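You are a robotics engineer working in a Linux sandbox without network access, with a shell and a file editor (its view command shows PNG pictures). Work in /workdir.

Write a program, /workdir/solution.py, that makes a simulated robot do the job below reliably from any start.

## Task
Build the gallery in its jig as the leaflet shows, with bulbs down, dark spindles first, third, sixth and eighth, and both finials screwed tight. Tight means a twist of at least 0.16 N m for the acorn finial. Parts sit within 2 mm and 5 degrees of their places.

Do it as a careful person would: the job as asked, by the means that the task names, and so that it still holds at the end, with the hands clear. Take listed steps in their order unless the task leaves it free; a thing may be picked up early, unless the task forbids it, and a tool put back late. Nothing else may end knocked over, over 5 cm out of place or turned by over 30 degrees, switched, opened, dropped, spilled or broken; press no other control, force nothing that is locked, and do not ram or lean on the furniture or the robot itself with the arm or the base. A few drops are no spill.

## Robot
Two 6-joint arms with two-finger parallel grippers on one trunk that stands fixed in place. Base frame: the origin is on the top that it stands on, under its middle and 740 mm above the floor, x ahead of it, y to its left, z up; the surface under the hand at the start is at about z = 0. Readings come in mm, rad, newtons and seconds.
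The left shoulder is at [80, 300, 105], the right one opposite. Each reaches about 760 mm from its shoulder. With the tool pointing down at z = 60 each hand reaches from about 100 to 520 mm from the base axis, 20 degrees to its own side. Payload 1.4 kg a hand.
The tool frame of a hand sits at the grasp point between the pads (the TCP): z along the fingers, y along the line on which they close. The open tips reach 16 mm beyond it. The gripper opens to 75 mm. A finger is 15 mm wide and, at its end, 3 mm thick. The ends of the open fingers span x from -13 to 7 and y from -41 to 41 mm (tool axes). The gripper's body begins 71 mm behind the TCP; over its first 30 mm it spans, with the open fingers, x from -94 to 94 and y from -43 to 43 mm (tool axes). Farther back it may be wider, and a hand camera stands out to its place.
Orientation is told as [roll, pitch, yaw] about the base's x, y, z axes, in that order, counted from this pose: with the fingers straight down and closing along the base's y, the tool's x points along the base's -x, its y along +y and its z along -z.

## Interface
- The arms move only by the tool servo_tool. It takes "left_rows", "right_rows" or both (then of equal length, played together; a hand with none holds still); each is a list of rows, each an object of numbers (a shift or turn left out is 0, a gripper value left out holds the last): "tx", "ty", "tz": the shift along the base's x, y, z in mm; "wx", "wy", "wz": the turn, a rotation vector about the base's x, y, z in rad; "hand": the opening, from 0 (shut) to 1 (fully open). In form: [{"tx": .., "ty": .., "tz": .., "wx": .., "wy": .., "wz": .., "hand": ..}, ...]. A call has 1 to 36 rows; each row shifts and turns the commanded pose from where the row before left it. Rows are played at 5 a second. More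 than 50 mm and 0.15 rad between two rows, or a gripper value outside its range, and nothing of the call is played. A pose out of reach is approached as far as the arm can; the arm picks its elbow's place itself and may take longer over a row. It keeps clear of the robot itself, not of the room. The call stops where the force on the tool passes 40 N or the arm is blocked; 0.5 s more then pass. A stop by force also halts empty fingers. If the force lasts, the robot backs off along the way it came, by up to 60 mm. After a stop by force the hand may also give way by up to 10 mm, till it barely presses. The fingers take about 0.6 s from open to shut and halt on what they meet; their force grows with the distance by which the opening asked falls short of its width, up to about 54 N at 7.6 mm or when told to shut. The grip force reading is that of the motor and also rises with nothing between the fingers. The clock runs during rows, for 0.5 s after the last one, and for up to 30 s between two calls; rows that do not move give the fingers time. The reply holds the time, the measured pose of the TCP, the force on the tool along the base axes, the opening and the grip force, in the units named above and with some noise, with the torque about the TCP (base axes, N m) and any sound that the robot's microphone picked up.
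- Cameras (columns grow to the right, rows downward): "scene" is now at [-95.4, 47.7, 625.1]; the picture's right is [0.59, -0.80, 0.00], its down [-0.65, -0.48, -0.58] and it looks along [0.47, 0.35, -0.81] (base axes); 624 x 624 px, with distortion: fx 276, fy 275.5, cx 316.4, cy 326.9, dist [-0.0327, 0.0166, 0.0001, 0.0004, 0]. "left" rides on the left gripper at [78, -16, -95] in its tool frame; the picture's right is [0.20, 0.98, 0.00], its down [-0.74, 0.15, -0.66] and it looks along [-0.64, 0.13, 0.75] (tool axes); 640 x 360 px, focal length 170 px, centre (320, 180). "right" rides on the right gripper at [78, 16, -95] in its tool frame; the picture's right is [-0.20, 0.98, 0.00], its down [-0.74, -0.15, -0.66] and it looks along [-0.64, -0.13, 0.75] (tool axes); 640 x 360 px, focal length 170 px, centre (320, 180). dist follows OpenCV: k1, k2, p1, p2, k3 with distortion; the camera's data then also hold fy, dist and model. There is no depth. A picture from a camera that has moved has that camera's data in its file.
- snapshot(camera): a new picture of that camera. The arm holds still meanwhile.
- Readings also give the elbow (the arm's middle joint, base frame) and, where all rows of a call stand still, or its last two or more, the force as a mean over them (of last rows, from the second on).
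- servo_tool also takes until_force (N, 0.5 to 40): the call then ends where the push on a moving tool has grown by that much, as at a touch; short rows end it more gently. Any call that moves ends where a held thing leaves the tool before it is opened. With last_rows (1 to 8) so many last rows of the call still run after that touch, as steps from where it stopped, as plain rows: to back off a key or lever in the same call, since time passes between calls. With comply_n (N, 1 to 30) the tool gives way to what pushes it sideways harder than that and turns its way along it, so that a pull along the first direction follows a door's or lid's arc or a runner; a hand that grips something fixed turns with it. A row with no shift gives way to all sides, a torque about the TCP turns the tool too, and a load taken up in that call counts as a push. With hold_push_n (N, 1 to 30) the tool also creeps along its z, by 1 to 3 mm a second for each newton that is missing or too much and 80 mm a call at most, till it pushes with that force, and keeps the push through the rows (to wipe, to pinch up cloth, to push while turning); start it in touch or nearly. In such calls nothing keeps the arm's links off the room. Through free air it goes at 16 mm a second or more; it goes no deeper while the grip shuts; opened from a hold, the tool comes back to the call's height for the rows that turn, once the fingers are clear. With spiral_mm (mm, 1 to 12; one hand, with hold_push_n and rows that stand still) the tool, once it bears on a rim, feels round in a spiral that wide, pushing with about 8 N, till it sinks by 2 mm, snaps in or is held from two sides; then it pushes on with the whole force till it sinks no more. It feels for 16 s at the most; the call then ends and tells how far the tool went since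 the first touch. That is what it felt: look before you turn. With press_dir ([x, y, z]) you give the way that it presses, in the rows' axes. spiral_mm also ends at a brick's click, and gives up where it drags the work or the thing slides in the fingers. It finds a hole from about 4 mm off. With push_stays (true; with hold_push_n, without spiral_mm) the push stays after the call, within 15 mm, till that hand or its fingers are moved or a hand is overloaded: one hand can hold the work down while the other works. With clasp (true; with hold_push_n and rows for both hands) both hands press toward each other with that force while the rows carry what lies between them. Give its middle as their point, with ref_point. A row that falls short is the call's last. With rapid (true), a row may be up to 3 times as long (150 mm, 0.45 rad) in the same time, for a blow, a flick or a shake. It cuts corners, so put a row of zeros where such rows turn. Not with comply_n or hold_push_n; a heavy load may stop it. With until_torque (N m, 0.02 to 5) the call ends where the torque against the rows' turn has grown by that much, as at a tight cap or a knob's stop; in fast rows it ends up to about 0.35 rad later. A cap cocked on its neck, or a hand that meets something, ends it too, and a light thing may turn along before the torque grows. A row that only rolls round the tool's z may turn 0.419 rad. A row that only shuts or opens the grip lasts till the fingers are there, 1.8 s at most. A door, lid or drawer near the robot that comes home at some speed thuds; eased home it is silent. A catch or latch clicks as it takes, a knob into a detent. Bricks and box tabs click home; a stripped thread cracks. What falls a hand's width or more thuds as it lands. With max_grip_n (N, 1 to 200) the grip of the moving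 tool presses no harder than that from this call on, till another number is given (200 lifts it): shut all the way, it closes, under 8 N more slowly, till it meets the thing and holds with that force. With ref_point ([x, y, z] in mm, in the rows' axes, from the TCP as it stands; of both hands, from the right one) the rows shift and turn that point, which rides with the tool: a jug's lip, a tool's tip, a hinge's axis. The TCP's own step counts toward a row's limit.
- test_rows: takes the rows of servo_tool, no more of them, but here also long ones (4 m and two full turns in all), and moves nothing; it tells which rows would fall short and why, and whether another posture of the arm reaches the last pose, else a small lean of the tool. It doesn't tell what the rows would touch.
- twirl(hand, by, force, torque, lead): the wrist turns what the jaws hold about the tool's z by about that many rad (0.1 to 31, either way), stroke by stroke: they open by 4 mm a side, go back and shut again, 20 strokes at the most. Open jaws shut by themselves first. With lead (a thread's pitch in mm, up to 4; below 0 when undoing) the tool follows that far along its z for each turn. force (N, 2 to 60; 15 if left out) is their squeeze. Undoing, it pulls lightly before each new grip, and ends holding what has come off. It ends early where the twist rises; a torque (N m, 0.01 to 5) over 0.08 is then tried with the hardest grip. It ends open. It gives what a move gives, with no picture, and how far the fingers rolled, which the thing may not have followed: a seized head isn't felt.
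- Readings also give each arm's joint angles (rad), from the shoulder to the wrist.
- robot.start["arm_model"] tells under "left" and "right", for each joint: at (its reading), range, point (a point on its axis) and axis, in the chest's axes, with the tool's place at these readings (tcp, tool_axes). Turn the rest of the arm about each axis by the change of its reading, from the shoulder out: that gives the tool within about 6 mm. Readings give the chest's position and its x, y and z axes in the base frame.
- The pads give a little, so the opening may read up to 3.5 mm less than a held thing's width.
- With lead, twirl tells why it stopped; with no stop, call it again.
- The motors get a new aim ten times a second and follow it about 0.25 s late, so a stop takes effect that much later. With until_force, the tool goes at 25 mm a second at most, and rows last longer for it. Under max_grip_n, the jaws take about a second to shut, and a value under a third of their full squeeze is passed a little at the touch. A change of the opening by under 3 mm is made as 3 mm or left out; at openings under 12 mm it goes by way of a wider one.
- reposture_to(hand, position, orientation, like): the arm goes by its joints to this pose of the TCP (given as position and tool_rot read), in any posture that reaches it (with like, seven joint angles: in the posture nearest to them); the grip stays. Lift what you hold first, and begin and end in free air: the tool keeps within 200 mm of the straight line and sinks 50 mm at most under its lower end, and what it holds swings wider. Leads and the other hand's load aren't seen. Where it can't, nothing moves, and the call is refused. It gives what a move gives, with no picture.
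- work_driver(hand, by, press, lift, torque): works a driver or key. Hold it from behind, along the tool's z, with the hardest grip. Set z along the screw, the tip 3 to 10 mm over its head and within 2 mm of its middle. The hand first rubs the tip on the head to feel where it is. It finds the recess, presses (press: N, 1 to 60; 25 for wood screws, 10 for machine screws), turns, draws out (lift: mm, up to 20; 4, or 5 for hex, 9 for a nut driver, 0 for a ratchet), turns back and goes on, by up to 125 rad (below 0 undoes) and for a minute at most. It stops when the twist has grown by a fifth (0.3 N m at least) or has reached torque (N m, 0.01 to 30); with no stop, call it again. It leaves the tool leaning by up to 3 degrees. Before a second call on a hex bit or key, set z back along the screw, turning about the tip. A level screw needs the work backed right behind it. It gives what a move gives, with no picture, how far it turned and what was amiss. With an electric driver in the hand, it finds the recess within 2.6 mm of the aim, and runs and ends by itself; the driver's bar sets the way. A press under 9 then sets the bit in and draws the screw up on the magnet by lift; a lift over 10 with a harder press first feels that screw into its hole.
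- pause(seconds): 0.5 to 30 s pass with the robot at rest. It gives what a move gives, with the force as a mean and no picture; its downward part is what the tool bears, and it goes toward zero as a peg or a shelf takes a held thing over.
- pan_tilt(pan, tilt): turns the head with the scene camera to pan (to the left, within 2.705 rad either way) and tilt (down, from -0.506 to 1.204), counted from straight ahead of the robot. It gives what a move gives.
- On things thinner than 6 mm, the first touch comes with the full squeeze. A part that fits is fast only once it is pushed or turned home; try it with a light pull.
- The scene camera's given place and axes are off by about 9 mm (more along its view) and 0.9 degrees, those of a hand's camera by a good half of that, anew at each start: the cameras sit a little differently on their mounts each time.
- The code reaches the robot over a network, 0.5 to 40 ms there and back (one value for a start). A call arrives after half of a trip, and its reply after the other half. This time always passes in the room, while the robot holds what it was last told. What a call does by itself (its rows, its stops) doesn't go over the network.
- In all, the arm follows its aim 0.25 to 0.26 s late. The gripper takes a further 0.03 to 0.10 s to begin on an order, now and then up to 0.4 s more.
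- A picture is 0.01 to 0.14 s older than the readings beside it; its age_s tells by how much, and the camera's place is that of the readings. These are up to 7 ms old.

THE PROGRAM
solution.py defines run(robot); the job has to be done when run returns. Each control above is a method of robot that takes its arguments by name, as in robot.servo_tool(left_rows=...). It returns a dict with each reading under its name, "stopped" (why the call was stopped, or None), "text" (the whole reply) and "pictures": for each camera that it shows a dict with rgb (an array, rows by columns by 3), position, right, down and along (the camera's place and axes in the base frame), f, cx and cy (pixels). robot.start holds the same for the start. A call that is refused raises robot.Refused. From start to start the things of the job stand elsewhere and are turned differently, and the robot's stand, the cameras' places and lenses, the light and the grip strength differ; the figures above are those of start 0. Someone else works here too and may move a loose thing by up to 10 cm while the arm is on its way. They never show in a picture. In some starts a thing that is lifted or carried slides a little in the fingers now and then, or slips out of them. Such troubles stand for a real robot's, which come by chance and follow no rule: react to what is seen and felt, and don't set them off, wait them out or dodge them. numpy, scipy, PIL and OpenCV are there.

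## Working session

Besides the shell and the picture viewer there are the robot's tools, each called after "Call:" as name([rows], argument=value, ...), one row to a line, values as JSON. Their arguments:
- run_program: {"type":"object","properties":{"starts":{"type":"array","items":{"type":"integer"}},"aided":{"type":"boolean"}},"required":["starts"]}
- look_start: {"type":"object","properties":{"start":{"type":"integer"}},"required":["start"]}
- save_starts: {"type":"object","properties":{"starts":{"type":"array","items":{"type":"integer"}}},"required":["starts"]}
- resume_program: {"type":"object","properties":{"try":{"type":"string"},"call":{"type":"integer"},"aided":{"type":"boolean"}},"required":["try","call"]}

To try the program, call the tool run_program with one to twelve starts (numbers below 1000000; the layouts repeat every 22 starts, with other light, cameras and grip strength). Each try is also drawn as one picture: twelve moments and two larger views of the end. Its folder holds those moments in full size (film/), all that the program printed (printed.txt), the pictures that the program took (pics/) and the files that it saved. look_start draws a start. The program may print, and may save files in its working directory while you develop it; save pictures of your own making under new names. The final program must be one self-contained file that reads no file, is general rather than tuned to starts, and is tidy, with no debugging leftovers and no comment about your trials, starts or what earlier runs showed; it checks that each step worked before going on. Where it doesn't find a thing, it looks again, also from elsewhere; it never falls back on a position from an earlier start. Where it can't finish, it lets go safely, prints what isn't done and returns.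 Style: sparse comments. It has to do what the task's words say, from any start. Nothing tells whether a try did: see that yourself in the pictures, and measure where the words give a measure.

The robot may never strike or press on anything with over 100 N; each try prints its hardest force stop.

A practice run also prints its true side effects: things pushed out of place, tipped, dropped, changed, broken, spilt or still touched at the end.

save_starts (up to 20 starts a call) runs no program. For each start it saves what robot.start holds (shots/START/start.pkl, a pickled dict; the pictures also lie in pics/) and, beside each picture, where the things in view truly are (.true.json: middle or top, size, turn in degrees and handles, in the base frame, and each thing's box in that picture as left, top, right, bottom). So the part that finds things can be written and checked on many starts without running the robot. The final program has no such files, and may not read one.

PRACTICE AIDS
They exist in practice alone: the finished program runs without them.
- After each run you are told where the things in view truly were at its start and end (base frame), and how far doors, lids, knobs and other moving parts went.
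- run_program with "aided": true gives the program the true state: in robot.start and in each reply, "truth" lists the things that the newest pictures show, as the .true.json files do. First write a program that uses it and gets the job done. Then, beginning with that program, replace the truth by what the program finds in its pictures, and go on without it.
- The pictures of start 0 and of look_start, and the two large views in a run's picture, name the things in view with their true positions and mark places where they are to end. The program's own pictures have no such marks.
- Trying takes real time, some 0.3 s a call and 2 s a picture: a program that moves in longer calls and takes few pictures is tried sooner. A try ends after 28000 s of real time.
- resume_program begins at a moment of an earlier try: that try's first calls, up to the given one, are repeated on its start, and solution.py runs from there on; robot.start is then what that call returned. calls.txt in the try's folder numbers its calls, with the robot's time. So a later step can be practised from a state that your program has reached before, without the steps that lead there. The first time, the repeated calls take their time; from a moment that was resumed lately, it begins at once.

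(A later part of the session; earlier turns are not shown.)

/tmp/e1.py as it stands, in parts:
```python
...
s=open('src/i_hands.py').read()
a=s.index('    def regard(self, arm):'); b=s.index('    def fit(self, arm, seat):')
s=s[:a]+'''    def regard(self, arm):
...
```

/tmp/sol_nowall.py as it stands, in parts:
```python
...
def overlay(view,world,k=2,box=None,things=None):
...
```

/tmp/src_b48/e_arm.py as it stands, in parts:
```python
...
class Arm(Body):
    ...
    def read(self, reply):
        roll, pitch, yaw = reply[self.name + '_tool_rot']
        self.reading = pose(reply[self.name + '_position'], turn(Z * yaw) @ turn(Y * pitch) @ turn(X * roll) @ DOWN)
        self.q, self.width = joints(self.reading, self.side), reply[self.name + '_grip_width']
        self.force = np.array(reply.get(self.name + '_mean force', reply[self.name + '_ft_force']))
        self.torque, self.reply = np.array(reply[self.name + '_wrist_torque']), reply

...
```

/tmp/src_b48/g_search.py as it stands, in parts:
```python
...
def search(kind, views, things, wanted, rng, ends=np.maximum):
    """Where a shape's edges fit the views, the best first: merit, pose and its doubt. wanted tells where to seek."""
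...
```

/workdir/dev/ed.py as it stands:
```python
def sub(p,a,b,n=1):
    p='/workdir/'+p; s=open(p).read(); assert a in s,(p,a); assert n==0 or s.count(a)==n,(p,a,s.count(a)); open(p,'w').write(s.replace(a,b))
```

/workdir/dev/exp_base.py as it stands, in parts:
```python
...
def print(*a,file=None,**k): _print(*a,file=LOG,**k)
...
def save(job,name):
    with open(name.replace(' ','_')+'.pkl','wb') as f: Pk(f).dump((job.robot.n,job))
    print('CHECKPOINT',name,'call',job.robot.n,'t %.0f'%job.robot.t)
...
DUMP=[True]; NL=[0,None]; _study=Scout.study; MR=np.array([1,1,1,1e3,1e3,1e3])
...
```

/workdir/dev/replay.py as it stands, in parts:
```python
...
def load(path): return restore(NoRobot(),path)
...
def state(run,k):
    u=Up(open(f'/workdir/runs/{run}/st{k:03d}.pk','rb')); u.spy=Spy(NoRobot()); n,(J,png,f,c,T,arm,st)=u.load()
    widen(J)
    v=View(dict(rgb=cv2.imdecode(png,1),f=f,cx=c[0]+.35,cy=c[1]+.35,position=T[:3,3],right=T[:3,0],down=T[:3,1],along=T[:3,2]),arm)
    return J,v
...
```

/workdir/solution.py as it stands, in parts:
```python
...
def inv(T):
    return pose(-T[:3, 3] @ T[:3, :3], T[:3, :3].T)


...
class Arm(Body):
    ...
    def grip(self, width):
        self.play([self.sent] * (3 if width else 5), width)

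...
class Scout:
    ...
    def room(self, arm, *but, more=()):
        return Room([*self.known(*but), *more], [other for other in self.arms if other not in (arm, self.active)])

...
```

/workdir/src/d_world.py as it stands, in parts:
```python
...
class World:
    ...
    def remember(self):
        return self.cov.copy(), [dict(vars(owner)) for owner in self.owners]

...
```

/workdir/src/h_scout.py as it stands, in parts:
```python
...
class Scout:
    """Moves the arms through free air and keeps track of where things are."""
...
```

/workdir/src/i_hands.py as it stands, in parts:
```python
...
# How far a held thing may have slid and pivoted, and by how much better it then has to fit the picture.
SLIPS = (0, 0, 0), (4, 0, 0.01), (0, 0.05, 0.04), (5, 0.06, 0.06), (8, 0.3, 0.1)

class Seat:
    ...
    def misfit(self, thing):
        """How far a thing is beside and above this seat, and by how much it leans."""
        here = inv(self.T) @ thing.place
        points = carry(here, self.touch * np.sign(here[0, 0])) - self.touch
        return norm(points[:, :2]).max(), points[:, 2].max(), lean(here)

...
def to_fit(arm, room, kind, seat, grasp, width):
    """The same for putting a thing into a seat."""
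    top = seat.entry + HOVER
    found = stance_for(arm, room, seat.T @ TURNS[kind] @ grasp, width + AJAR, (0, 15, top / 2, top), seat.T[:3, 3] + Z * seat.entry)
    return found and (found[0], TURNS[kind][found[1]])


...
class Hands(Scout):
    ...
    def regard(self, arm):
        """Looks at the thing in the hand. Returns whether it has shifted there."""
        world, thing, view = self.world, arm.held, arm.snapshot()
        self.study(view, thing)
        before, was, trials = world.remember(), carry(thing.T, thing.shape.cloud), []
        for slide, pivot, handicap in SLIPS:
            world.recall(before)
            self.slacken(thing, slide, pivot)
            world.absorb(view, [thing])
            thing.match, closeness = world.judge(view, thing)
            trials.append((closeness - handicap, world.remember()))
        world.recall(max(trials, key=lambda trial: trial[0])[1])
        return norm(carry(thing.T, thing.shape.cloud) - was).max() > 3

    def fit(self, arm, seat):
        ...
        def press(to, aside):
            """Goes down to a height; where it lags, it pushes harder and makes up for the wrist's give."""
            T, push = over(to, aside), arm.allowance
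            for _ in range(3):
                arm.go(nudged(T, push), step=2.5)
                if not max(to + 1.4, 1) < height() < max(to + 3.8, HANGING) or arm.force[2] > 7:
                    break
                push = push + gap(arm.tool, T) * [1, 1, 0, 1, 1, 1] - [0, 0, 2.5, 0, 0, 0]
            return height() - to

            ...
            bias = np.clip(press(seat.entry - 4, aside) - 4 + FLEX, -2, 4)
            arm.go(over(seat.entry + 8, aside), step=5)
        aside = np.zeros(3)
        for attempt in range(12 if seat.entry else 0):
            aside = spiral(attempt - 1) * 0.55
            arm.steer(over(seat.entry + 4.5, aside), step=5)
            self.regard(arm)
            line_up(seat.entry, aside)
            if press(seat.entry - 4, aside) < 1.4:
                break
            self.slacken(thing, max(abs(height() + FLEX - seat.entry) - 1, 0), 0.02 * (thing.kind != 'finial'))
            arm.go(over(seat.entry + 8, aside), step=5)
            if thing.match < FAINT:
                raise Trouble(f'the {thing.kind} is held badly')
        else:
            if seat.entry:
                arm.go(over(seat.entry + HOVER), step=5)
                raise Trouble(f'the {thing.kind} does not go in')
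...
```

```bash
cd /workdir; ls -lt dev | head -20; ls -lt /tmp | head -30; ls runs/048_start499 | head; ls runs/048_start499/pics | wc -l; cat runs/048_start499/printed.txt; sed -n 1,5p runs/048_start499/calls.txt | cut -c1-300
```

```text
total 232
-rw-r--r-- 1 agent agent 1971 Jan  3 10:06 slide3.py
-rw-r--r-- 1 agent agent 2005 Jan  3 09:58 slide.py
-rw-r--r-- 1 agent agent 7569 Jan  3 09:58 exp_base.py
-rw-r--r-- 1 agent agent 1448 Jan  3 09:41 slide2.py
-rw-r--r-- 1 agent agent  785 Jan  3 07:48 exp14.py
-rw-r--r-- 1 agent agent  983 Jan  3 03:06 exp13.py
-rw-r--r-- 1 agent agent 2835 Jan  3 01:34 sv.py
-rw-r--r-- 1 agent agent 2096 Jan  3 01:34 replay.py
-rw-r--r-- 1 agent agent 1151 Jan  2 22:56 full.py
-rw-r--r-- 1 agent agent 3283 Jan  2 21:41 mkset.py
-rw-r--r-- 1 agent agent 1594 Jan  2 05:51 brief.py
-rw-r--r-- 1 agent agent 3026 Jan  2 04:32 drops.py
-rw-r--r-- 1 agent agent 1199 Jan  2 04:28 exp_hunt.py
-rw-r--r-- 1 agent agent 4822 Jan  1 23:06 mock.py
-rw-r--r-- 1 agent agent 1346 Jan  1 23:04 devlib.py
-rw-r--r-- 1 agent agent  161 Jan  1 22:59 ed.py
-rw-r--r-- 1 agent agent  777 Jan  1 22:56 exp12.py
-rw-r--r-- 1 agent agent  827 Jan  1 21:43 exp11.py
-rw-r--r-- 1 agent agent 1073 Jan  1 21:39 col.py
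total 673424
drwx------ 4 agent agent      4096 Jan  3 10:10 bash_jobs.1000
drwxrwx--x 2   643   643      4096 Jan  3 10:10 bash_tool_19d89726-7b04-4f62-b966-d45d9cf54e69
-rw-r--r-- 1 agent agent       634 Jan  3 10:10 s_sp.txt
-rw-r--r-- 1 agent agent       865 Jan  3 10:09 s_po.txt
-rw-r--r-- 1 agent agent      2717 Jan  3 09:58 e1.py
-rw-r--r-- 1 agent agent     21000 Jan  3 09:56 downs.pk
-rw-r--r-- 1 agent agent      1820 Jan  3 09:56 sl_eval2.py
-rw-r--r-- 1 agent agent   1454086 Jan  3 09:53 sl_po.pk
-rw-r--r-- 1 agent agent   1297073 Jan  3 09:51 sl_sp.pk
-rw-r--r-- 1 agent agent      1232 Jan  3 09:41 sl_eval.py
-rw-r--r-- 1 agent agent       738 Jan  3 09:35 polar.py
-rw-r--r-- 1 agent agent      1816 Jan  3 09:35 fitpost.py
-rw-r--r-- 1 agent agent       851 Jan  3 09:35 pd.py
-rw-r--r-- 1 agent agent   2215020 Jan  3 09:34 m.png
-rw-r--r-- 1 agent agent      1122 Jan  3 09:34 side.py
-rw-r--r-- 1 agent agent 145651156 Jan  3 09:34 parts.pk
-rw-r--r-- 1 agent agent      1476 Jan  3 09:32 collect.py
-rw-r--r-- 1 agent agent    455040 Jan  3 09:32 postres.npy
-rw-r--r-- 1 agent agent      1894 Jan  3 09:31 postres.py
-rw-r--r-- 1 agent agent    116748 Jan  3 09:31 held.json
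-rw-r--r-- 1 agent agent       734 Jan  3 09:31 held.py
-rw-r--r-- 1 agent agent       691 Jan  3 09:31 prof.py
-rw-r--r-- 1 agent agent       909 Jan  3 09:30 r499b.py
-rw-r--r-- 1 agent agent      1799 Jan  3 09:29 r499.py
-rw-r--r-- 1 agent agent   3583084 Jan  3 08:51 m3.png
-rw-r--r-- 1 agent agent   2244086 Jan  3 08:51 m2.png
-rw-r--r-- 1 agent agent    101812 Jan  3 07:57 sol_048.py
drwxr-xr-x 2 agent agent      4096 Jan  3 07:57 src_b48
-rw-r--r-- 1 agent agent       215 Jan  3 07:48 hook.py
calls.txt
film
film.png
pics
printed.txt
solution.py
744
Trying again: the spindle is held badly.
Trying again: the arm was stopped on its way.
Trying again: the fingers have missed the spindle.
Trying again: the spindle is held badly.
Trying again: the fingers have missed the spindle.
Trying again: the jig had been moved.
Trying again: the jig had been moved.
Trying again: the spindle is not where it was.
Trying again: the arm was stopped on its way.
Trying again: the jig had been moved.
Trying again: the fingers have missed the spindle.
Giving up: the spindle does not get into its place.
Not done: spindle 1, spindle 2, spindle 3, spindle 4, spindle 5, spindle 6, end post 2, top rail, finial 1, finial 2.
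1 1.2 s servo_tool
2 2.3 s servo_tool
3 5.1 s servo_tool
4 6.7 s servo_tool
5 6.7 s snapshot
```

```bash
cd /workdir; cat /tmp/r499.py /tmp/r499b.py; awk '{printf "%s:%s ", $1, substr($4,1,4)}' runs/048_start499/calls.txt | cut -c1-200; grep -c . runs/048_start499/calls.txt; ls runs/048_start499/pics | sed -n '150,200p' | tr '\n' ' '
```

```text
exec(open('/workdir/dev/replay.py').read())
J,v0=state('049_start499',88)
a=J.arms[0]; w=J.world; t=a.held; DUMP[0]=False
print('in hand',t.T[:3,3],t.T[:3,2],'sd',np.sqrt(np.diag(w.cov)[t.index])*MR)
seat=[s for s in J.steps if s.name=='end post 1'][0].seat
T0=t.T.copy(); tiles=[]
for n in (482,486,488,495,501,509,520,530,547,557,567,576,613):
    d=picture('048_start499',n); v=View(d); a.q=joints(v.T@inv(a.mount),1); a.width=22.6; v=View(d,a); w.fade(a,0.9)
    mem=w.remember(); res=[]
    for piv in np.arange(-0.45,0.46,0.075):
      for sl in (-4,-2,0,2,4):
        w.recall(mem)
        t.T=about(np.array([0,0,9.]),Y*piv)@shifted(T0,a.tool[2,:3]*[1,0,1]*sl)
        cov=np.diag(np.array([1.5,.3,1.5,.005,.04,.005])**2); M=lever(t.T[:3,3]-Z*9); w.put(t,t.T,M@cov@M.T,arm=a)
        v.T=a.camera()[0]; v.cover([carry(a.tool,h) for h in a.hulls()],2)
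        done,after,m=w.polish(v,[t],w.cov,np.zeros(len(w.cov)),(3,2,1.6,1.6))
        e,fl,_=w.sighting(v,t); off,st=v.seek(e,np.full(len(e),1.6)); wt=Shape.WEIGHT[e.kind]
        sc=(wt*(st/(st+.05))*np.exp(-.5*(off/.5)**2)).sum()/wt.sum()
        res.append((sc,m.get(t,0),piv,sl,t.T.copy()))
    res.sort(key=lambda r:-r[0]); w.recall(mem)
    t.T=res[0][4]; _study(J,v) if 0 else w.absorb(v,[x for x in w.things if x is not t]+[None])
    rel=inv(seat.T)@t.place
    def desc(T): g=gap(T0,T); return '%5.1f %5.1f piv %4.0f'%(g[0],g[2],g[4]*1e3)
    print(n,' | '.join('%.2f %.2f %s'%(r[0],r[1],desc(r[4])) for r in res[:1]+res[8:9]+res[20:21]),' foot of post on seat',rel[:3,3],'axis',rel[:3,2])
    tiles.append(overlay(v,w,3,(260,0,400,190),[t,J.foot]))
    t.T=T0
while len(tiles)%5: tiles.append(tiles[0]*0)
Image.fromarray(np.vstack([np.hstack(tiles[i:i+5]) for i in range(0,len(tiles),5)])).resize((1680,1368)).save('/tmp/m.png')
exec(open('/workdir/dev/replay.py').read())
J,v0=state('049_start499',88)
a=J.arms[0]; w=J.world; t=a.held; DUMP[0]=False
seat=[s for s in J.steps if s.name=='end post 1'][0].seat
T0=t.T.copy(); tiles=[]
v0.T=a.camera()[0]; v0.cover([carry(a.tool,h) for h in a.hulls()],2); tiles.append(overlay(v0,w,4,(270,55,380,185),[t]))
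for n in (482,486,488,495,501,509,520):
    d=picture('048_start499',n); v=View(d); a.q=joints(v.T@inv(a.mount),1); a.width=22.6; v=View(d,a); w.fade(a,0.9)
    if n==482: v.T=a.camera()[0]; v.cover([carry(a.tool,h) for h in a.hulls()],2); tiles.append(overlay(v,w,4,(270,55,380,185),[t]))
    a.snapshot=lambda: v
    print(n,J.regard(a),(gap(T0,t.T)*MR).round(1),(inv(seat.T)@t.place)[:3,3]); del a.snapshot
    tiles.append(overlay(v,w,4,(270,55,380,185),[t]))
tiles=tiles[:8]
Image.fromarray(np.vstack([np.hstack(tiles[i:i+4]) for i in range(0,len(tiles),4)])).save('/tmp/m.png')
1:serv 2:serv 3:serv 4:serv 5:snap 6:serv 7:snap 8:serv 9:snap 10:serv 11:snap 12:serv 13:snap 14:serv 15:snap 16:serv 17:snap 18:serv 19:snap 20:serv 21:snap 22:serv 23:snap 24:snap 25:serv 26:snap 2
1425
1131_left.png 1134_left.json 1134_left.png 1137_left.json 1137_left.png 1145_left.json 1145_left.png 1148_left.json 1148_left.png 114_left.json 114_left.png 1151_left.json 1151_left.png 1153_left.json 1153_left.png 1155_left.json 1155_left.png 1157_left.json 1157_left.png 1159_left.json 1159_left.png 1162_left.json 1162_left.png 1165_left.json 1165_left.png 1168_left.json 1168_left.png 1172_left.json 1172_left.png 1175_left.json 1175_left.png 1182_left.json 1182_left.png 1184_left.json 1184_left.png 1194_left.json 1194_left.png 1199_left.json 1199_left.png 1202_left.json 1202_left.png 1209_left.json 1209_left.png 1210_left.json 1210_left.png 1212_left.json 1212_left.png 1214_left.json 1214_left.png 1216_left.json 1216_left.png 
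```

```bash
cd /workdir; export OMP_NUM_THREADS=1 OPENBLAS_NUM_THREADS=1; sed -i 's/print(n,J.regard(a),/print(n,J.regard(a),round(t.match,2),/' /tmp/r499b.py; python /tmp/r499b.py
```

```text
  look 1 [0] t0 [ 0.7 -0.4 -0.2 -0.8  0.7 -0.6] ji93 fo71 st90 sp71 sp78 le79 [0. 0. 0. 0. 0. 0.]
  regard 1 po 80 [ 3.8  0.2  0.3 -4.2 37.4  2.6] SHIFTED 0.6s
482 True 0.8 [ 3.8  0.2  0.3 -4.2 37.4  2.6] [ 2.58  3.28 97.57]
  look 2 [0] t0 [ 0.1 -0.5 -0.  -1.2  0.3 -4.6] ji91 fo76 st92 sp82 sp79 le100 [-0. -0.  0.  0. -0. -0.]
  regard 2 po 86 [-0.1  0.1  0.6  1.1  3.9 -0.8]  0.7s
486 False 0.86 [ 3.7  0.3  0.8 -3.1 41.3  1.9] [ 2.3   3.37 96.25]
  look 3 [0] t0 [ 0.2 -0.1 -0.1  0.4  0.3  0.4] ji91 fo77 st91 sp77 sp68 le97 [ 0. -0.  0.  0. -0. -0.]
  regard 3 po 89 [-0.   0.1  0.4  0.3  3.6 -0.2]  0.7s
488 False 0.89 [ 3.7  0.3  1.2 -2.8 45.   1.7] [ 3.18  2.71 86.66]
  look 4 [0] t0 [ 0.1  0.2 -0.   0.4  0.3  2.7] ji86 fo76 st91 sp88 sp85 le100 [ 0.  0. -0.  0.  0.  0.]
  regard 4 po 85 [ 1.6 -0.  -0.9  1.4 40.3 -0.8]  0.7s
495 False 0.85 [ 5.3  0.3  0.3 -1.3 85.2  1. ] [ 2.13  2.52 85.92]
  look 5 [0] t0 [-0.2 -0.4 -0.1 -1.3  0.6 -3.2] ji86 fo74 st91 sp67 sp74 le100 [-0. -0.  0. -0. -0.  0.]
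  regard 5 po 89 [ 0.1 -0.   0.1  0.8  6.  -0.4]  0.7s
501 False 0.89 [ 5.4  0.2  0.4 -0.4 91.3  0.6] [ 2.4   3.56 86.98]
  look 6 [0] t0 [ 0.1  0.1 -0.   0.6 -0.6  1.4] ji86 fo81 st92 sp81 sp69 le100 [ 0. -0.  0.  0.  0. -0.]
  regard 6 po 86 [ 0.2 -0.  -0.1  0.5  6.6 -0.5]  0.7s
509 False 0.86 [ 5.6  0.2  0.4  0.1 97.9  0.1] [ 4.25  0.97 86.28]
  look 7 [0] t0 [-0.1 -0.  -0.1 -0.  -0.3 -0.3] ji88 fo68 st89 sp85 sp69 le100 [-0. -0.  0.  0.  0.  0.]
  regard 7 po 95 [ 3.2 -0.  -2.2  0.1 72.1 -0.6] SHIFTED 0.6s
520 True 0.95 [  8.7   0.2  -1.9   0.3 170.   -0.4] [ 5.73  6.61 85.75]
```

View /tmp/m.png

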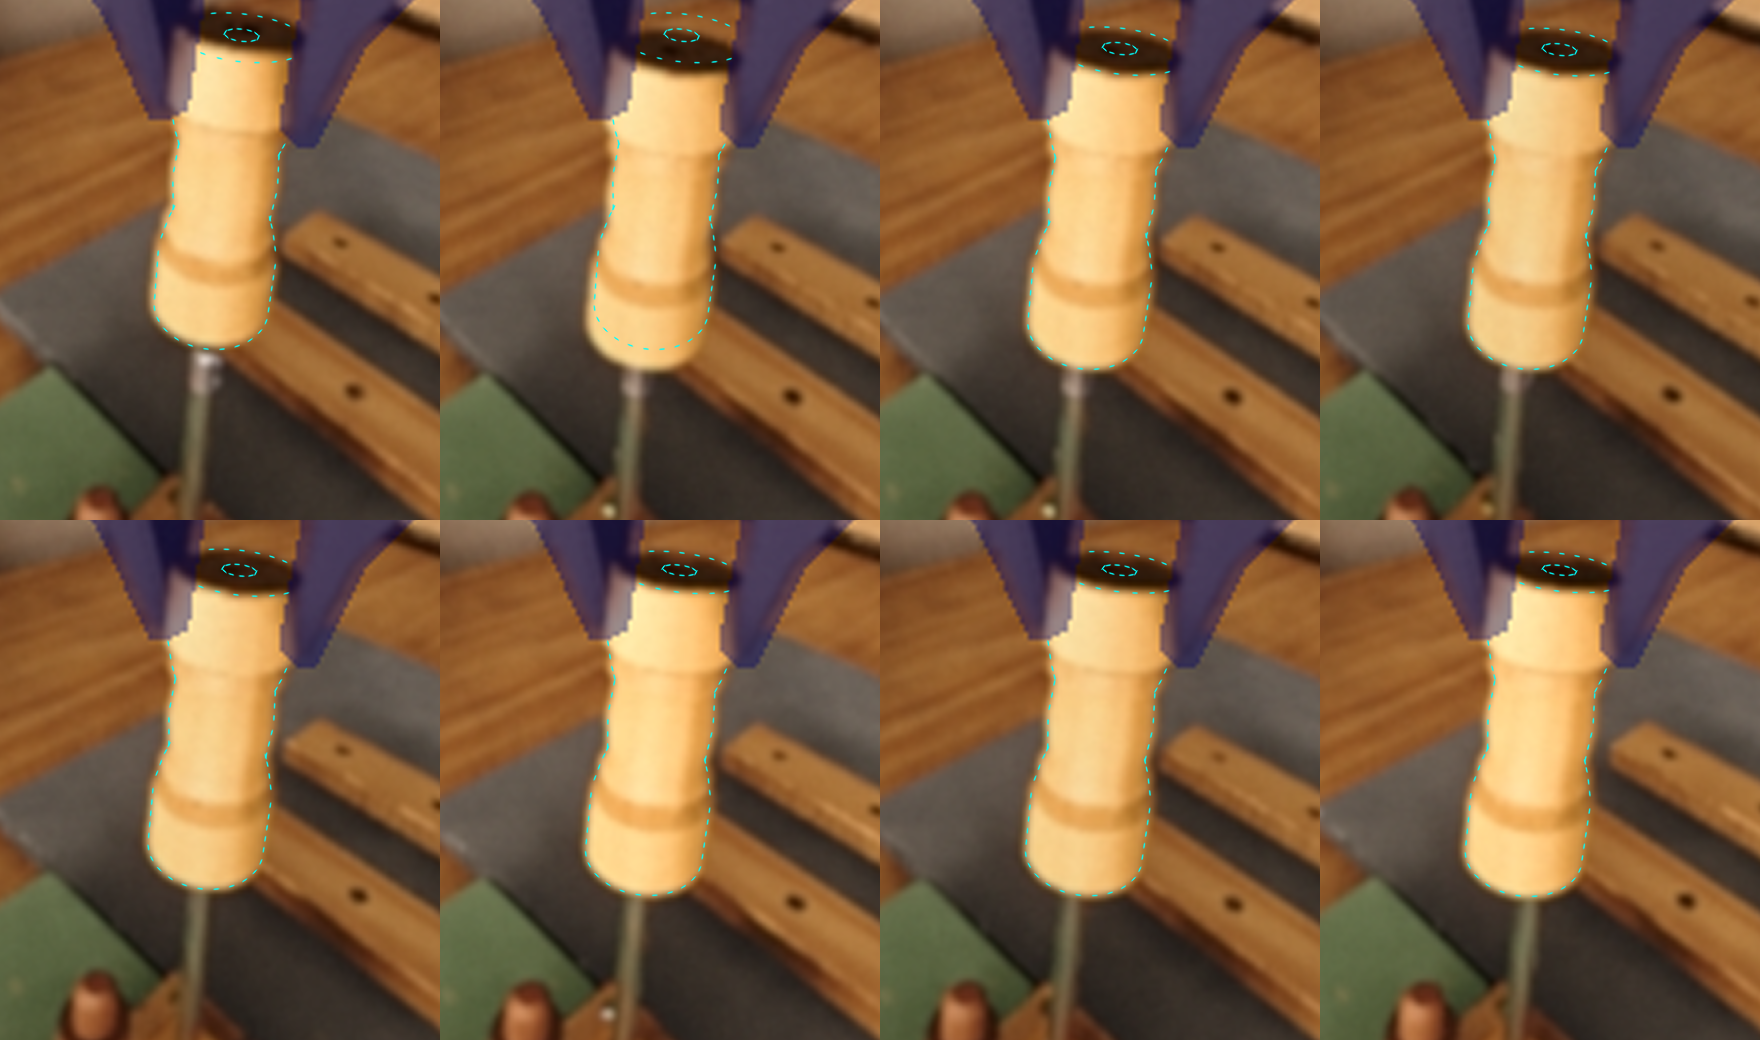

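```bash
cd /workdir; export OMP_NUM_THREADS=1 OPENBLAS_NUM_THREADS=1; cat > /tmp/sl_eval3.py <<'EOF'
import pickle,glob,json,re,itertools,numpy as np
norm=lambda v:np.linalg.norm(v,axis=-1)
R=sum([pickle.load(open(f,'rb')) for f in glob.glob('/tmp/sl_??.pk')],[])
H={(r,s[0][0]):(len(s),l) for r,s,l in json.load(open('/tmp/held.json'))}
kinds=sorted({r[0] for r in R}); data={}; dn=pickle.load(open('/tmp/downs.pk','rb'))
for kind in kinds:
    rs=[r for r in R if r[0]==kind]; E=[];S=[];V=[];M=[]
    for i in range(0,len(rs),7):
        g=rs[i:i+7]; n,l=H[g[0][1],g[0][2]]
        if not l or n>3 or abs(float(re.search(r'left (\S+)',l)[1])+(.8 if kind!='fo' else -.3))>1.2: continue
        ref=g[0][6][0][0]; u=dn[g[0][1],g[0][2]]
        E.append([[norm(np.cross(x[0]-ref,u)).max() for x in r[6]] for r in g]); V.append([[abs((x[0]-ref)@u).max() for x in r[6]] for r in g]); S.append([[x[2] for x in r[6]] for r in g]); M.append([[x[1] for x in r[6]] for r in g])
    data[kind]=[np.array(x) for x in (E,V,S,M)]
def ev(kind,choose,show=False):
    E,V,S,M=data[kind]
    pick=choose(S,M); e,v=(np.take_along_axis(x,pick[...,None],-1)[...,0] for x in (E,V))
    tot=(np.minimum(e,3)**2+.2*np.minimum(v,5)**2).mean(0)@np.array([40,1,2,1,1,1,.5])
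    if show: print('  ',kind,len(e),'%.1f'%tot,'h>.7',(e>.7).sum(0),'h>1.5',(e>1.5).sum(0),'h>3',(e>3).sum(0),'v>2.5',(v>2.5).sum(0))
    return tot
def old(S,M):
    m=M-np.array([0,.13,9,.16,9,.2]); done=np.maximum.accumulate(m,-1)>=.75; m[...,1:][done[...,:-1]]=-9; return m.argmax(-1)
f=lambda h,sc=2:(lambda S,M:(S[...,sc]-np.array((0,*h))).argmax(-1))
for kind in kinds:
    print(kind); ev(kind,old,True)
    for h in (.01,.03,.05,.07,.09,.12):
        print(h,end=''); ev(kind,f((h,h+.03,9,h+.05,h+.09)),True)
    best=min((ev(kind,f(h)),h) for h in itertools.product((0,.01,.02,.04,.06,.08,.1),(.02,.04,.06,.09,9),(9,),(.02,.04,.06,.09,9),(.06,.1,.14,.18))); print(best)
EOF
python /tmp/sl_eval3.py
```

```text
fi
   fi 48 5.9 h>.7 [ 0 32  8  6 24 42 41] h>1.5 [ 0  0  4  1  5  0 24] h>3 [0 0 0 0 0 0 0] v>2.5 [0 0 0 0 2 0 0]
0.01   fi 48 10.5 h>.7 [ 6 22  6  6 13 17 24] h>1.5 [1 0 1 1 2 3 7] h>3 [0 0 0 0 0 0 0] v>2.5 [0 0 0 0 0 0 0]
0.03   fi 48 7.3 h>.7 [ 3 29  6  6 13 28 25] h>1.5 [1 0 1 1 2 3 7] h>3 [0 0 0 0 0 0 0] v>2.5 [0 0 0 0 0 0 0]
0.05   fi 48 7.7 h>.7 [ 3 30  7  6 13 38 29] h>1.5 [ 1  0  3  1  3  1 10] h>3 [0 0 0 0 0 0 0] v>2.5 [0 0 0 0 0 0 0]
0.07   fi 48 7.3 h>.7 [ 2 30  7  6 13 41 35] h>1.5 [ 1  0  3  1  3  1 13] h>3 [0 0 0 0 0 0 0] v>2.5 [0 0 0 0 0 0 0]
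0.09   fi 48 7.7 h>.7 [ 2 31  7  6 13 42 37] h>1.5 [ 1  0  4  1  3  1 15] h>3 [0 0 0 0 0 0 0] v>2.5 [0 0 0 0 0 0 0]
0.12   fi 48 7.6 h>.7 [ 1 32  7  6 13 43 42] h>1.5 [ 1  0  4  1  3  1 18] h>3 [0 0 0 0 0 0 0] v>2.5 [0 0 0 0 0 0 0]
(np.float64(6.932300625713129), (0.04, 0.09, 9, 0.06, 0.1))
fo
   fo 32 9.1 h>.7 [ 0  1 18 16 20  1  1] h>1.5 [0 0 1 7 1 0 0] h>3 [0 0 0 0 0 0 0] v>2.5 [ 0  0 16 14 18  0  0]
0.01   fo 32 3.0 h>.7 [0 1 2 1 2 1 2] h>1.5 [0 0 1 0 1 0 0] h>3 [0 0 0 0 0 0 0] v>2.5 [0 0 1 0 2 0 0]
0.03   fo 32 3.8 h>.7 [0 1 9 1 6 2 1] h>1.5 [0 0 1 0 1 0 0] h>3 [0 0 0 0 0 0 0] v>2.5 [ 0  0 10  0  4  0  0]
0.05   fo 32 5.4 h>.7 [ 0  1 14  2 15  1  1] h>1.5 [0 0 1 0 1 0 0] h>3 [0 0 0 0 0 0 0] v>2.5 [ 0  0 13  0 12  0  0]
0.07   fo 32 6.5 h>.7 [ 0  1 18  3 19  1  1] h>1.5 [0 0 1 0 1 0 0] h>3 [0 0 0 0 0 0 0] v>2.5 [ 0  0 15  1 16  0  0]
0.09   fo 32 7.1 h>.7 [ 0  1 19  6 19  1  1] h>1.5 [0 0 1 1 1 0 0] h>3 [0 0 0 0 0 0 0] v>2.5 [ 0  0 16  4 16  0  0]
0.12   fo 32 8.5 h>.7 [ 0  1 19 13 19  1  1] h>1.5 [0 0 1 5 1 0 0] h>3 [0 0 0 0 0 0 0] v>2.5 [ 0  0 16 11 17  0  0]
(np.float64(2.9352627370971676), (0.01, 0.04, 9, 0.02, 0.06))
po
   po 43 14.7 h>.7 [ 0 30 13  8 24 30  9] h>1.5 [ 0  0  8  2 17 20  6] h>3 [ 0  0  0  0 13  5  6] v>2.5 [ 1  2  7  3 14  0  1]
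0.01   po 43 12.5 h>.7 [ 2 23  8  8 16  9  6] h>1.5 [1 1 3 1 6 4 2] h>3 [0 0 1 0 1 1 1] v>2.5 [1 2 3 2 3 1 2]
0.03   po 43 9.2 h>.7 [ 1 24  9  8 16 11  6] h>1.5 [0 1 4 1 6 5 2] h>3 [0 0 1 0 1 1 1] v>2.5 [1 2 4 2 3 1 2]
0.05   po 43 9.1 h>.7 [ 1 30 10  8 17 16  6] h>1.5 [0 0 5 1 9 7 2] h>3 [0 0 1 0 4 1 1] v>2.5 [1 1 5 2 5 1 2]
0.07   po 43 10.6 h>.7 [ 1 31 12  8 19 19  8] h>1.5 [ 0  0  5  1 11  9  4] h>3 [0 0 1 0 7 1 3] v>2.5 [1 1 5 2 7 1 3]
0.09   po 43 11.3 h>.7 [ 1 31 12  8 20 23  8] h>1.5 [ 0  0  5  1 12 14  4] h>3 [0 0 1 0 8 1 3] v>2.5 [1 1 5 2 8 1 3]
0.12   po 43 12.8 h>.7 [ 0 31 13  8 22 29  8] h>1.5 [ 0  0  7  1 14 20  4] h>3 [ 0  0  1  0 10  3  3] v>2.5 [ 1  1  7  2 10  1  3]
(np.float64(7.071580689594875), (0.04, 0.09, 9, 0.06, 0.1))
sp
   sp 69 25.7 h>.7 [ 0 66 47 18 54 53  7] h>1.5 [ 0  0 44 11 46 51  3] h>3 [ 0  0  0  5 29 24  2] v>2.5 [ 0  0 42 11 35  0  0]
0.01   sp 69 12.8 h>.7 [ 3 35 12 11 27 23 10] h>1.5 [ 1  1  6  3 20 13  5] h>3 [0 0 0 0 6 8 2] v>2.5 [ 0  0  6  3 12  4  2]
0.03   sp 69 9.9 h>.7 [ 1 52 14 11 28 24 10] h>1.5 [ 0  0  9  3 21 16  5] h>3 [0 0 0 0 6 6 2] v>2.5 [ 0  0  8  3 13  2  2]
0.05   sp 69 10.3 h>.7 [ 0 58 18 11 30 28 10] h>1.5 [ 0  0 13  3 23 22  5] h>3 [0 0 0 0 8 6 2] v>2.5 [ 0  0 14  3 15  2  2]
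0.07   sp 69 12.2 h>.7 [ 0 64 22 11 31 34 10] h>1.5 [ 0  0 17  3 25 28  5] h>3 [ 0  0  0  0  9 10  2] v>2.5 [ 0  0 18  3 17  2  2]
0.09   sp 69 15.5 h>.7 [ 0 65 31 12 32 38 10] h>1.5 [ 0  0 28  4 27 34  5] h>3 [ 0  0  0  0 11 12  2] v>2.5 [ 0  0 28  4 19  2  2]
0.12   sp 69 20.5 h>.7 [ 0 65 37 13 40 48 11] h>1.5 [ 0  0 34  6 34 46  6] h>3 [ 0  0  0  1 22 21  3] v>2.5 [ 0  0 32  6 28  2  2]
(np.float64(8.978218018624476), (0.04, 0.06, 9, 0.09, 0.18))
to
   to 37 17.0 h>.7 [ 0  8 14  9 16  6 13] h>1.5 [0 2 4 1 3 2 5] h>3 [0 0 0 0 0 0 0] v>2.5 [ 0 26 18 12 21  3 23]
0.01   to 37 56.3 h>.7 [ 7  7  6  8 11  9 15] h>1.5 [1 1 1 1 2 2 4] h>3 [0 0 0 0 1 0 0] v>2.5 [ 6 12 11 10 16 11 22]
0.03   to 37 49.8 h>.7 [ 5  7  6  8 11  8 15] h>1.5 [1 1 1 1 2 2 4] h>3 [0 0 0 0 1 0 0] v>2.5 [ 5 15 11 10 16  9 24]
0.05   to 37 46.1 h>.7 [ 5  7  6  8 11  8 14] h>1.5 [1 1 1 1 2 2 4] h>3 [0 0 0 0 1 0 0] v>2.5 [ 4 16 11 10 16  8 24]
0.07   to 37 44.4 h>.7 [ 4  7  8  8 12  8 14] h>1.5 [1 1 1 1 2 2 4] h>3 [0 0 0 0 1 0 0] v>2.5 [ 4 18 11 10 17  8 23]
0.09   to 37 38.8 h>.7 [ 4  7  8  8 12  7 14] h>1.5 [1 1 1 1 2 2 5] h>3 [0 0 0 0 1 0 0] v>2.5 [ 3 23 11 10 18  5 23]
0.12   to 37 37.9 h>.7 [ 3  7  9  8 13  7 13] h>1.5 [1 1 1 1 2 2 4] h>3 [0 0 0 0 1 0 0] v>2.5 [ 3 24 13 10 18  4 22]
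(np.float64(37.60169114757845), (0.1, 9, 9, 9, 0.18))
```

```bash
cd /workdir; cat >> /tmp/sl_eval3.py <<'EOF'
print('-----')
for kind in kinds:
    for k in ((1,) if kind!='to' else (1,2,3,4,5,6)):
        print(k,end=''); ev(kind,f(np.array((.04,.07,900,.07,.13))*k),True)
for add in (.1,.15,.2,.25):
    print(add,end=''); ev('to',f(np.array((.04,.07,900,.07,.13))+add),True)
E,V,S,M=data['to']; d=S[:,0,:,2]; i=np.argsort(-(d[:,1:].max(1)-d[:,0]))[:8]; print(d[i].round(2)); print(M[i,0].round(2))
EOF
python /tmp/sl_eval3.py | sed -n '/-----/,$p'
```

```text
-----
1   fi 48 7.0 h>.7 [ 3 29  7  6 11 29 19] h>1.5 [1 0 2 1 1 1 7] h>3 [0 0 0 0 0 0 0] v>2.5 [0 0 0 0 0 0 0]
1   fo 32 4.6 h>.7 [ 0  1 12  1 10  1  1] h>1.5 [0 0 1 0 1 0 0] h>3 [0 0 0 0 0 0 0] v>2.5 [ 0  0 11  0  9  0  0]
1   po 43 7.7 h>.7 [ 1 27  9  8 12 12  8] h>1.5 [0 0 4 1 5 5 3] h>3 [0 0 1 0 2 1 1] v>2.5 [1 1 4 2 4 1 2]
1   sp 69 8.6 h>.7 [ 0 56 17 11 22 22 10] h>1.5 [ 0  1 11  3 14 19  7] h>3 [0 0 0 0 5 6 2] v>2.5 [ 0  0 11  3  8  2  2]
1   to 37 48.5 h>.7 [ 5  7  6  8 12  8 16] h>1.5 [1 1 1 1 2 2 4] h>3 [0 0 0 0 1 0 0] v>2.5 [ 5 15  9 10 14  9 23]
2   to 37 38.9 h>.7 [ 4  7  8  8 12  8 14] h>1.5 [1 1 1 1 2 2 4] h>3 [0 0 0 0 1 0 0] v>2.5 [ 3 21 11 10 18  6 23]
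3   to 37 38.1 h>.7 [ 3  7  9  8 13  7 13] h>1.5 [1 1 1 1 2 2 4] h>3 [0 0 0 0 1 0 0] v>2.5 [ 3 24 13 11 19  4 22]
4   to 37 26.0 h>.7 [ 1  7 12  8 16  7 13] h>1.5 [1 1 1 1 2 2 4] h>3 [0 0 0 0 1 0 0] v>2.5 [ 1 23 18 10 21  3 22]
5   to 37 27.6 h>.7 [ 1  6 16  8 18  7 13] h>1.5 [1 1 1 1 2 2 4] h>3 [0 0 0 0 1 0 0] v>2.5 [ 1 24 23 10 23  3 22]
6   to 37 21.9 h>.7 [ 1  6 16  8 18  7 13] h>1.5 [1 2 1 1 2 2 4] h>3 [0 0 0 0 1 0 0] v>2.5 [ 0 25 23 10 23  2 22]
0.1   to 37 32.0 h>.7 [ 2  7  9  8 15  7 13] h>1.5 [1 1 1 1 2 2 4] h>3 [0 0 0 0 1 0 0] v>2.5 [ 2 23 13 10 19  3 22]
0.15   to 37 27.5 h>.7 [ 1  7 15  8 18  7 13] h>1.5 [1 1 1 1 2 2 4] h>3 [0 0 0 0 1 0 0] v>2.5 [ 1 24 22 10 23  3 22]
0.2   to 37 22.0 h>.7 [ 1  6 16  8 18  7 13] h>1.5 [1 1 1 1 2 2 4] h>3 [0 0 0 0 1 0 0] v>2.5 [ 0 25 23 10 23  2 22]
0.25   to 37 17.5 h>.7 [ 0  6 16  8 18  7 13] h>1.5 [0 1 1 1 2 2 4] h>3 [0 0 0 0 1 0 0] v>2.5 [ 0 26 23 10 23  2 22]
[[0.36 0.61 0.37 0.36 0.61 0.63]
 [0.74 0.98 0.72 0.71 0.97 0.85]
 [0.59 0.72 0.59 0.38 0.74 0.74]
 [0.83 0.98 0.87 0.87 0.99 0.95]
 [0.75 0.88 0.76 0.76 0.88 0.88]
 [0.68 0.77 0.67 0.66 0.77 0.78]
 [0.77 0.85 0.77 0.78 0.85 0.83]
 [0.83 0.91 0.81 0.83 0.91 0.9 ]]
[[0.7  0.7  0.7  0.6  0.7  0.75]
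 [0.75 1.   0.75 0.75 1.   0.96]
 [0.83 0.81 0.83 0.66 0.81 0.81]
 [0.95 1.   0.96 0.96 1.   1.  ]
 [0.81 0.97 0.81 0.78 0.97 0.97]
 [0.91 0.87 0.72 0.72 0.87 0.87]
 [0.89 0.95 0.92 0.95 0.97 0.95]
 [0.92 1.   0.95 0.95 1.   1.  ]]
```

```bash
cd /workdir; export OMP_NUM_THREADS=1 OPENBLAS_NUM_THREADS=1; python - <<'EOF'
exec(open('dev/ed.py').read())
sub('src/i_hands.py','SLIPS = (0, 0, 0), (4, 0, 0.01), (0, 0.05, 0.04), (5, 0.06, 0.06), (8, 0.3, 0.1)','SLIPS = (0, 0, 0), (4, 0, 0.04), (0, 0.05, 0.07), (5, 0.06, 0.07), (8, 0.3, 0.13)')
sub('src/i_hands.py','''            trials.append((closeness - handicap, world.remember()))
''','''            # Seen from above, the top rail looks much the same at any depth.
            trials.append((closeness - handicap - 0.2 * (handicap > 0 and thing.kind == 'top rail'), world.remember()))
''')
EOF
cat > /tmp/v1.py <<'EOF'
exec(open('/workdir/dev/replay.py').read())
DUMP[0]=False; Scout.study=_study; tiles=[]
for run,k in (('045_start400',66),('045_start400',67),('039_start218',104),('039_start218',105)):
    J,v=state(run,k); a=v.arm; t=a.held; a.snapshot=lambda:v; J.regard(a); print(run,k,t.kind,t.match); tiles.append(overlay(v,J.world,4,(260,40,390,200),[t]))
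Image.fromarray(np.hstack(tiles)).save('/tmp/m.png')
EOF
python /tmp/v1.py; grep -n "look 66 " -A22 runs/045_start400/log.txt | cut -c1-200;  grep -n "look 104 " -B4 -A12 runs/039_start218/log.txt | cut -c1-200
```

```text
045_start400 66 post 0.44512823
045_start400 67 post 0.50666666
039_start218 104 finial 0.68717945
039_start218 105 finial 0.27435896
158:  look 66 [335] t487 [ 0.3 -0.  -0.  -1.4 -1.4  0.5] ji82 fo64 to87 *po53 fi92 st97 sp96 sp98 sp93 sp97 sp91 sp78 sp94 sp87 le63 bo100 [0. 0. 0. 0. 0. 0.]
159-  also 66 [335] t487 [ 0.3 -0.  -0.  -1.4 -1.4  0.6] ji82 fo67 to87 *po52 fi92 st97 sp96 sp98 sp93 sp97 sp91 sp80 sp94 sp87 le63 bo100 [ 0.  0.  0. -0. -0. -0.]
160-  also 66 [335] t487 [ 0.3 -0.  -0.  -1.4 -1.4  0.5] ji82 fo67 to87 *po52 fi92 st97 sp96 sp98 sp93 sp97 sp91 sp81 sp94 sp87 le63 bo100 [0. 0. 0. 0. 0. 0.]
161-  also 66 [335] t487 [ 0.3 -0.  -0.  -1.4 -1.4  0.5] ji82 fo68 to83 *po52 fi89 st97 sp96 sp98 sp93 sp97 sp91 sp81 sp95 sp87 le63 bo100 [ 0.  0.  0. -0. -0. -0.]
162-  look 67 [337] t490 [-0.2  0.2 -0.1  0.5 -0.9 -0.3] ji93 fo65 to78 *po50 fi91 st99 sp93 sp96 sp96 sp93 sp91 sp76 sp96 sp88 le66 bo94 [0. 0. 0. 0. 0. 0.]
163-  also 67 [337] t490 [-0.2  0.2 -0.1  0.5 -0.9 -0.3] ji93 fo65 to78 *po50 fi91 st99 sp93 sp96 sp96 sp93 sp91 sp76 sp96 sp88 le66 bo94 [0. 0. 0. 0. 0. 0.]
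164-  also 67 [337] t490 [-0.2  0.2 -0.1  0.5 -0.9 -0.3] ji93 fo65 to78 *po48 fi91 st99 sp93 sp96 sp96 sp93 sp91 sp76 sp96 sp88 le66 bo94 [-0.   0.  -0.  -0.  -0.  -0.1]
165-  also 67 [337] t490 [-0.2  0.2 -0.1  0.5 -0.9 -0.3] ji93 fo65 to78 *po50 fi91 st99 sp93 sp96 sp96 sp93 sp91 sp76 sp96 sp88 le66 bo94 [ 0.   0.   0.  -0.1 -0.  -0.1]
166-    press [340] to z 189.0 miss [-1.   0.1 -0.1  0.6 -3.8 -3.6] F [2. 4. 2.] w 21.1
167-    press [341] to z 182.7 miss [-0.6 -0.6  1.3  2.1 -7.1 -3.8] F [1. 4. 3.] w 21.1
168-    press [342] to z 177.9 miss [  2.5  -0.4   5.7  -2.2 -32.2  -7. ] F [-1.  3. 11.] w 21.1
169-    press [343] to z 185.8 miss [  0.1   0.   -0.6   0.1 -10.4  -3.9] F [-1. -1. -2.] w 21.1
170-  look 68 [344] t498 [-0.4 -0.2  0.1 -1.   0.3  1. ] ji89 fo64 to78 *po52 fi91 st98 sp91 sp97 sp96 sp98 sp89 sp79 sp94 sp85 le60 bo94 [0. 0. 0. 0. 0. 0.]
171-  also 68 [344] t498 [-0.4 -0.2  0.1 -1.   0.3  1. ] ji89 fo64 to78 *po53 fi91 st98 sp91 sp97 sp96 sp98 sp89 sp79 sp94 sp85 le60 bo94 [ 0.  0. -0. -0.  0. -0.]
172-  also 68 [344] t498 [-0.4 -0.2  0.1 -1.   0.3  1. ] ji89 fo64 to78 *po53 fi91 st98 sp91 sp97 sp96 sp98 sp89 sp79 sp94 sp85 le60 bo94 [ 0.  0.  0. -0.  0. -0.]
173-  also 68 [344] t498 [-0.4 -0.2  0.1 -1.   0.3  1. ] ji89 fo64 to78 *po53 fi91 st98 sp91 sp97 sp96 sp98 sp89 sp79 sp94 sp85 le60 bo94 [ 0.   0.   0.  -0.  -0.  -0.1]
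174-    press [345] to z 179.3 miss [  2.9  -0.8   4.4   1.8 -35.1  -7.8] F [-1.  5.  9.] w 21.1
175-    press [346] to z 185.9 miss [  0.4  -0.4  -0.5   3.2 -10.2  -5.8] F [-2. -2. -3.] w 21.1
176-  look 69 [347] t502 [-0.3 -0.2 -0.1  0.8 -2.2  1. ] ji91 fo66 to71 *po56 fi88 st97 sp91 sp95 sp96 sp98 sp87 sp73 sp92 sp83 le64 bo94 [ 0.  0.  0. -0. -0. -0.]
177-  also 69 [347] t502 [-0.3 -0.2 -0.1  0.8 -2.2  1. ] ji91 fo66 to71 *po51 fi88 st97 sp91 sp95 sp96 sp98 sp87 sp73 sp92 sp83 le64 bo94 [ 0.  0.  0. -0.  0. -0.]
178-  also 69 [347] t502 [-0.3 -0.2 -0.1  0.8 -2.2  1. ] ji91 fo66 to71 *po56 fi88 st97 sp91 sp95 sp96 sp98 sp87 sp73 sp92 sp83 le64 bo94 [0. 0. 0. 0. 0. 0.]
179-  also 69 [347] t502 [-0.3 -0.2 -0.1  0.8 -2.2  1. ] ji91 fo66 to71 *po53 fi88 st97 sp91 sp95 sp96 sp98 sp87 sp73 sp92 sp83 le64 bo94 [ 0.   0.   0.  -0.1  0.  -0. ]
180-    press [348] to z 179.5 miss [  3.6  -1.5   4.5   1.4 -33.7  -4.4] F [-2.  3.  9.] w 21.1
347-CHECKPOINT finial 2 call 615 t 850
348-PLAN finial [397. 797.  18.] lean 49 left tilt -10 cost 0.2 z [ 0.42  0.47 -0.78] yz -0.12 direct 0.3s
349-  look 102 [619] t857 [0. 0. 0. 0. 0. 0.] fi52 bo69 
350-  look 103 [622] t859 [-0.4  0.2 -0.3 -0.1  1.1  0.4] fi49 bo77 
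351:  look 104 [632] t874 [-0.2 -0.5 -0.5  1.8  4.2 -2.8] ji93 fo80 to82 po55 *fi69 st93 le93 [ 0.5 -0.   0.2 -0.1 -3.2 -0. ]
352-  also 104 [632] t874 [-0.2 -0.5 -0.6  1.7  4.2 -2.8] ji93 fo80 to77 po55 *fi69 st93 le93 [ 0.  0.  0.  0. -0.  0.]
353-  also 104 [632] t874 [-0.2 -0.5 -0.6  1.7  4.2 -2.8] ji93 fo80 to77 po55 *fi62 st93 le93 [ 0.   0.  -0.   0.9  0.   1.9]
354-  also 104 [632] t874 [-0.2 -0.5 -0.5  1.8  4.2 -2.8] ji93 fo80 to77 po55 *fi74 st92 le93 [   0.    -0.3   -1.6   -3.6 -213.5   -0.5]
355-    press [634] to z 146.0 miss [  5.2   3.4   5.9  20.7 -40.1   6.5] F [-1.  0. 10.] w 26.6
356-  look 105 [637] t880 [-0.1  0.6  0.3  0.4 -0.7  2.9] ji88 fo74 to80 po45 *fi42 st93 le92 [ 0. -0. -0.  0.  0.  0.]
357-  also 105 [637] t880 [-0.1  0.6  0.3  0.4 -0.7  2.9] ji88 fo74 to80 po45 *fi41 st93 le92 [ 0. -0. -0.  0. -0. -0.]
358-  also 105 [637] t880 [-0.1  0.6  0.3  0.4 -0.7  2.9] ji88 fo74 to80 po45 *fi34 st93 le92 [ 0.  -0.  -0.  -0.  -0.   0.1]
359-  also 105 [637] t880 [-0.1  0.6  0.3  0.4 -0.7  2.9] ji88 fo74 to80 po45 *fi37 st93 le92 [ 0.  -0.  -0.   1.  -0.  -1.3]
360-    press [640] to z 147.9 miss [  4.8   1.2   5.8  -2.4 -31.4  14.6] F [-2. -2. 15.] w 26.6
361-  look 106 [643] t885 [-0.1  0.6 -0.1  0.9  0.6  3.2] ji86 fo75 to83 po73 *fi37 st93 le92 [-0. -0.  0.  0.  0.  0.]
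362-  also 106 [643] t885 [-0.1  0.6 -0.1  0.9  0.6  3.2] ji86 fo75 to83 po73 *fi36 st93 le92 [-0. -0.  0. -0.  0.  0.]
363-  also 106 [643] t885 [-0.1  0.6 -0.1  0.9  0.6  3.2] ji86 fo75 to83 po73 *fi45 st93 le92 [-0.  -0.   0.   0.  -0.   0.1]
```

View /tmp/m.png

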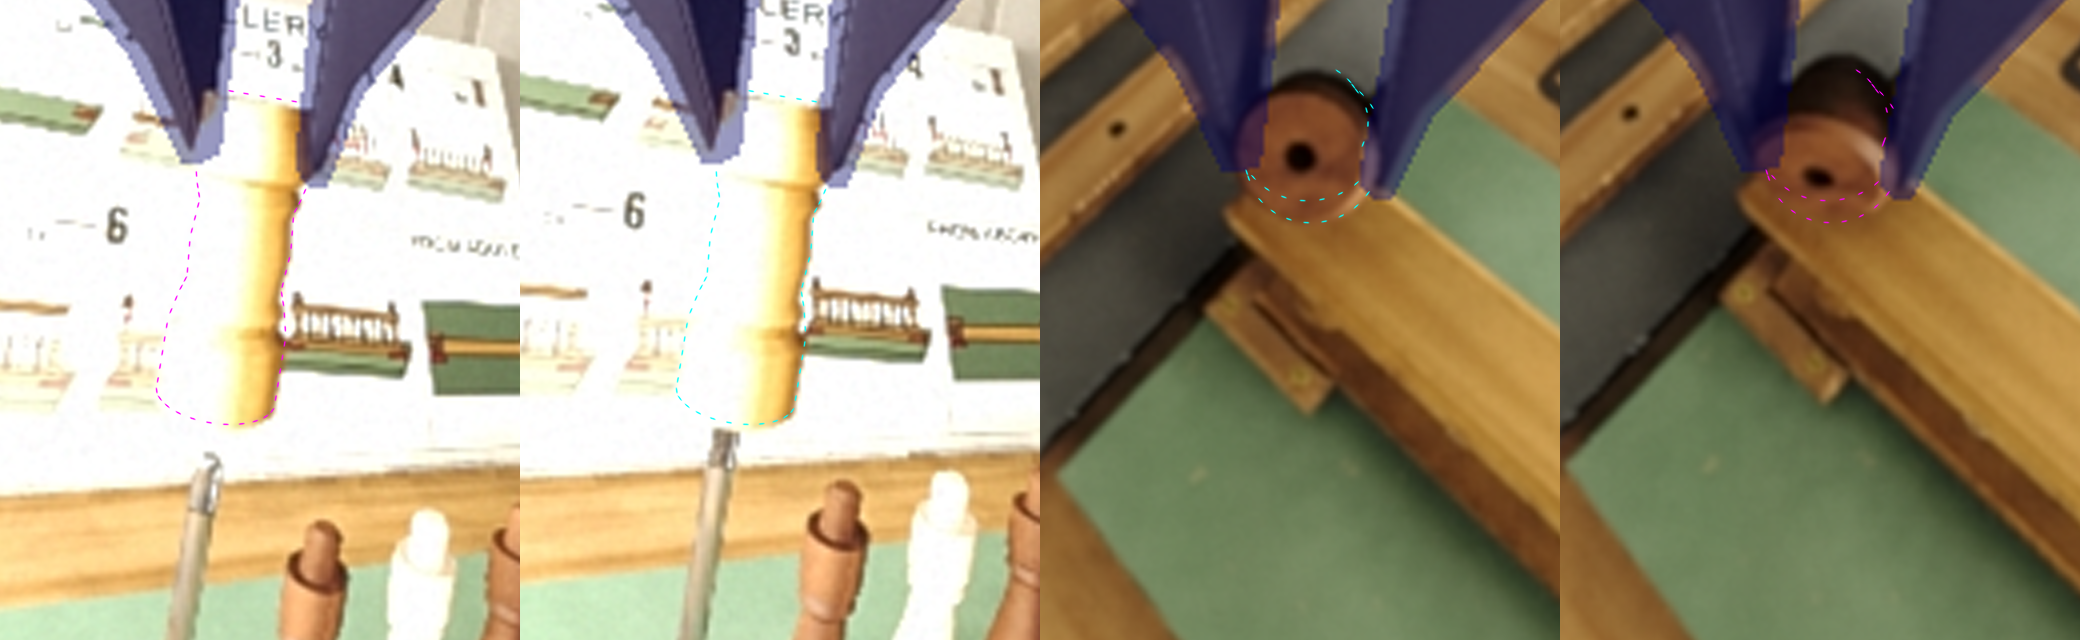

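```bash
cd /workdir; python - <<'EOF'
exec(open('dev/ed.py').read())
sub('src/i_hands.py','''        for _ in range(3):
            found = to_fit(arm, self.room(arm), thing.kind, seat, inv(thing.T), grip.width)
''','''        def swerved():
            """A post that is pressed on the tip of its rod may swing aside in the fingers and pass it."""
            match = thing.match
            return thing.kind == 'post' and (self.regard(arm) and seat.misfit(thing)[0] > 3 or thing.match < match - 0.25)

        for _ in range(3):
            found = to_fit(arm, self.room(arm), thing.kind, seat, inv(thing.T), grip.width)
''')
sub('src/i_hands.py','''            if press(seat.entry - 4, aside) < 1.4:
''','''            if press(seat.entry - 4, aside) < 1.4 and not swerved():
''')
EOF
python dev/build.py devlib.py exp_base.py full.py; wc solution.py
```

```text
  2270  14285 112697 solution.py
```

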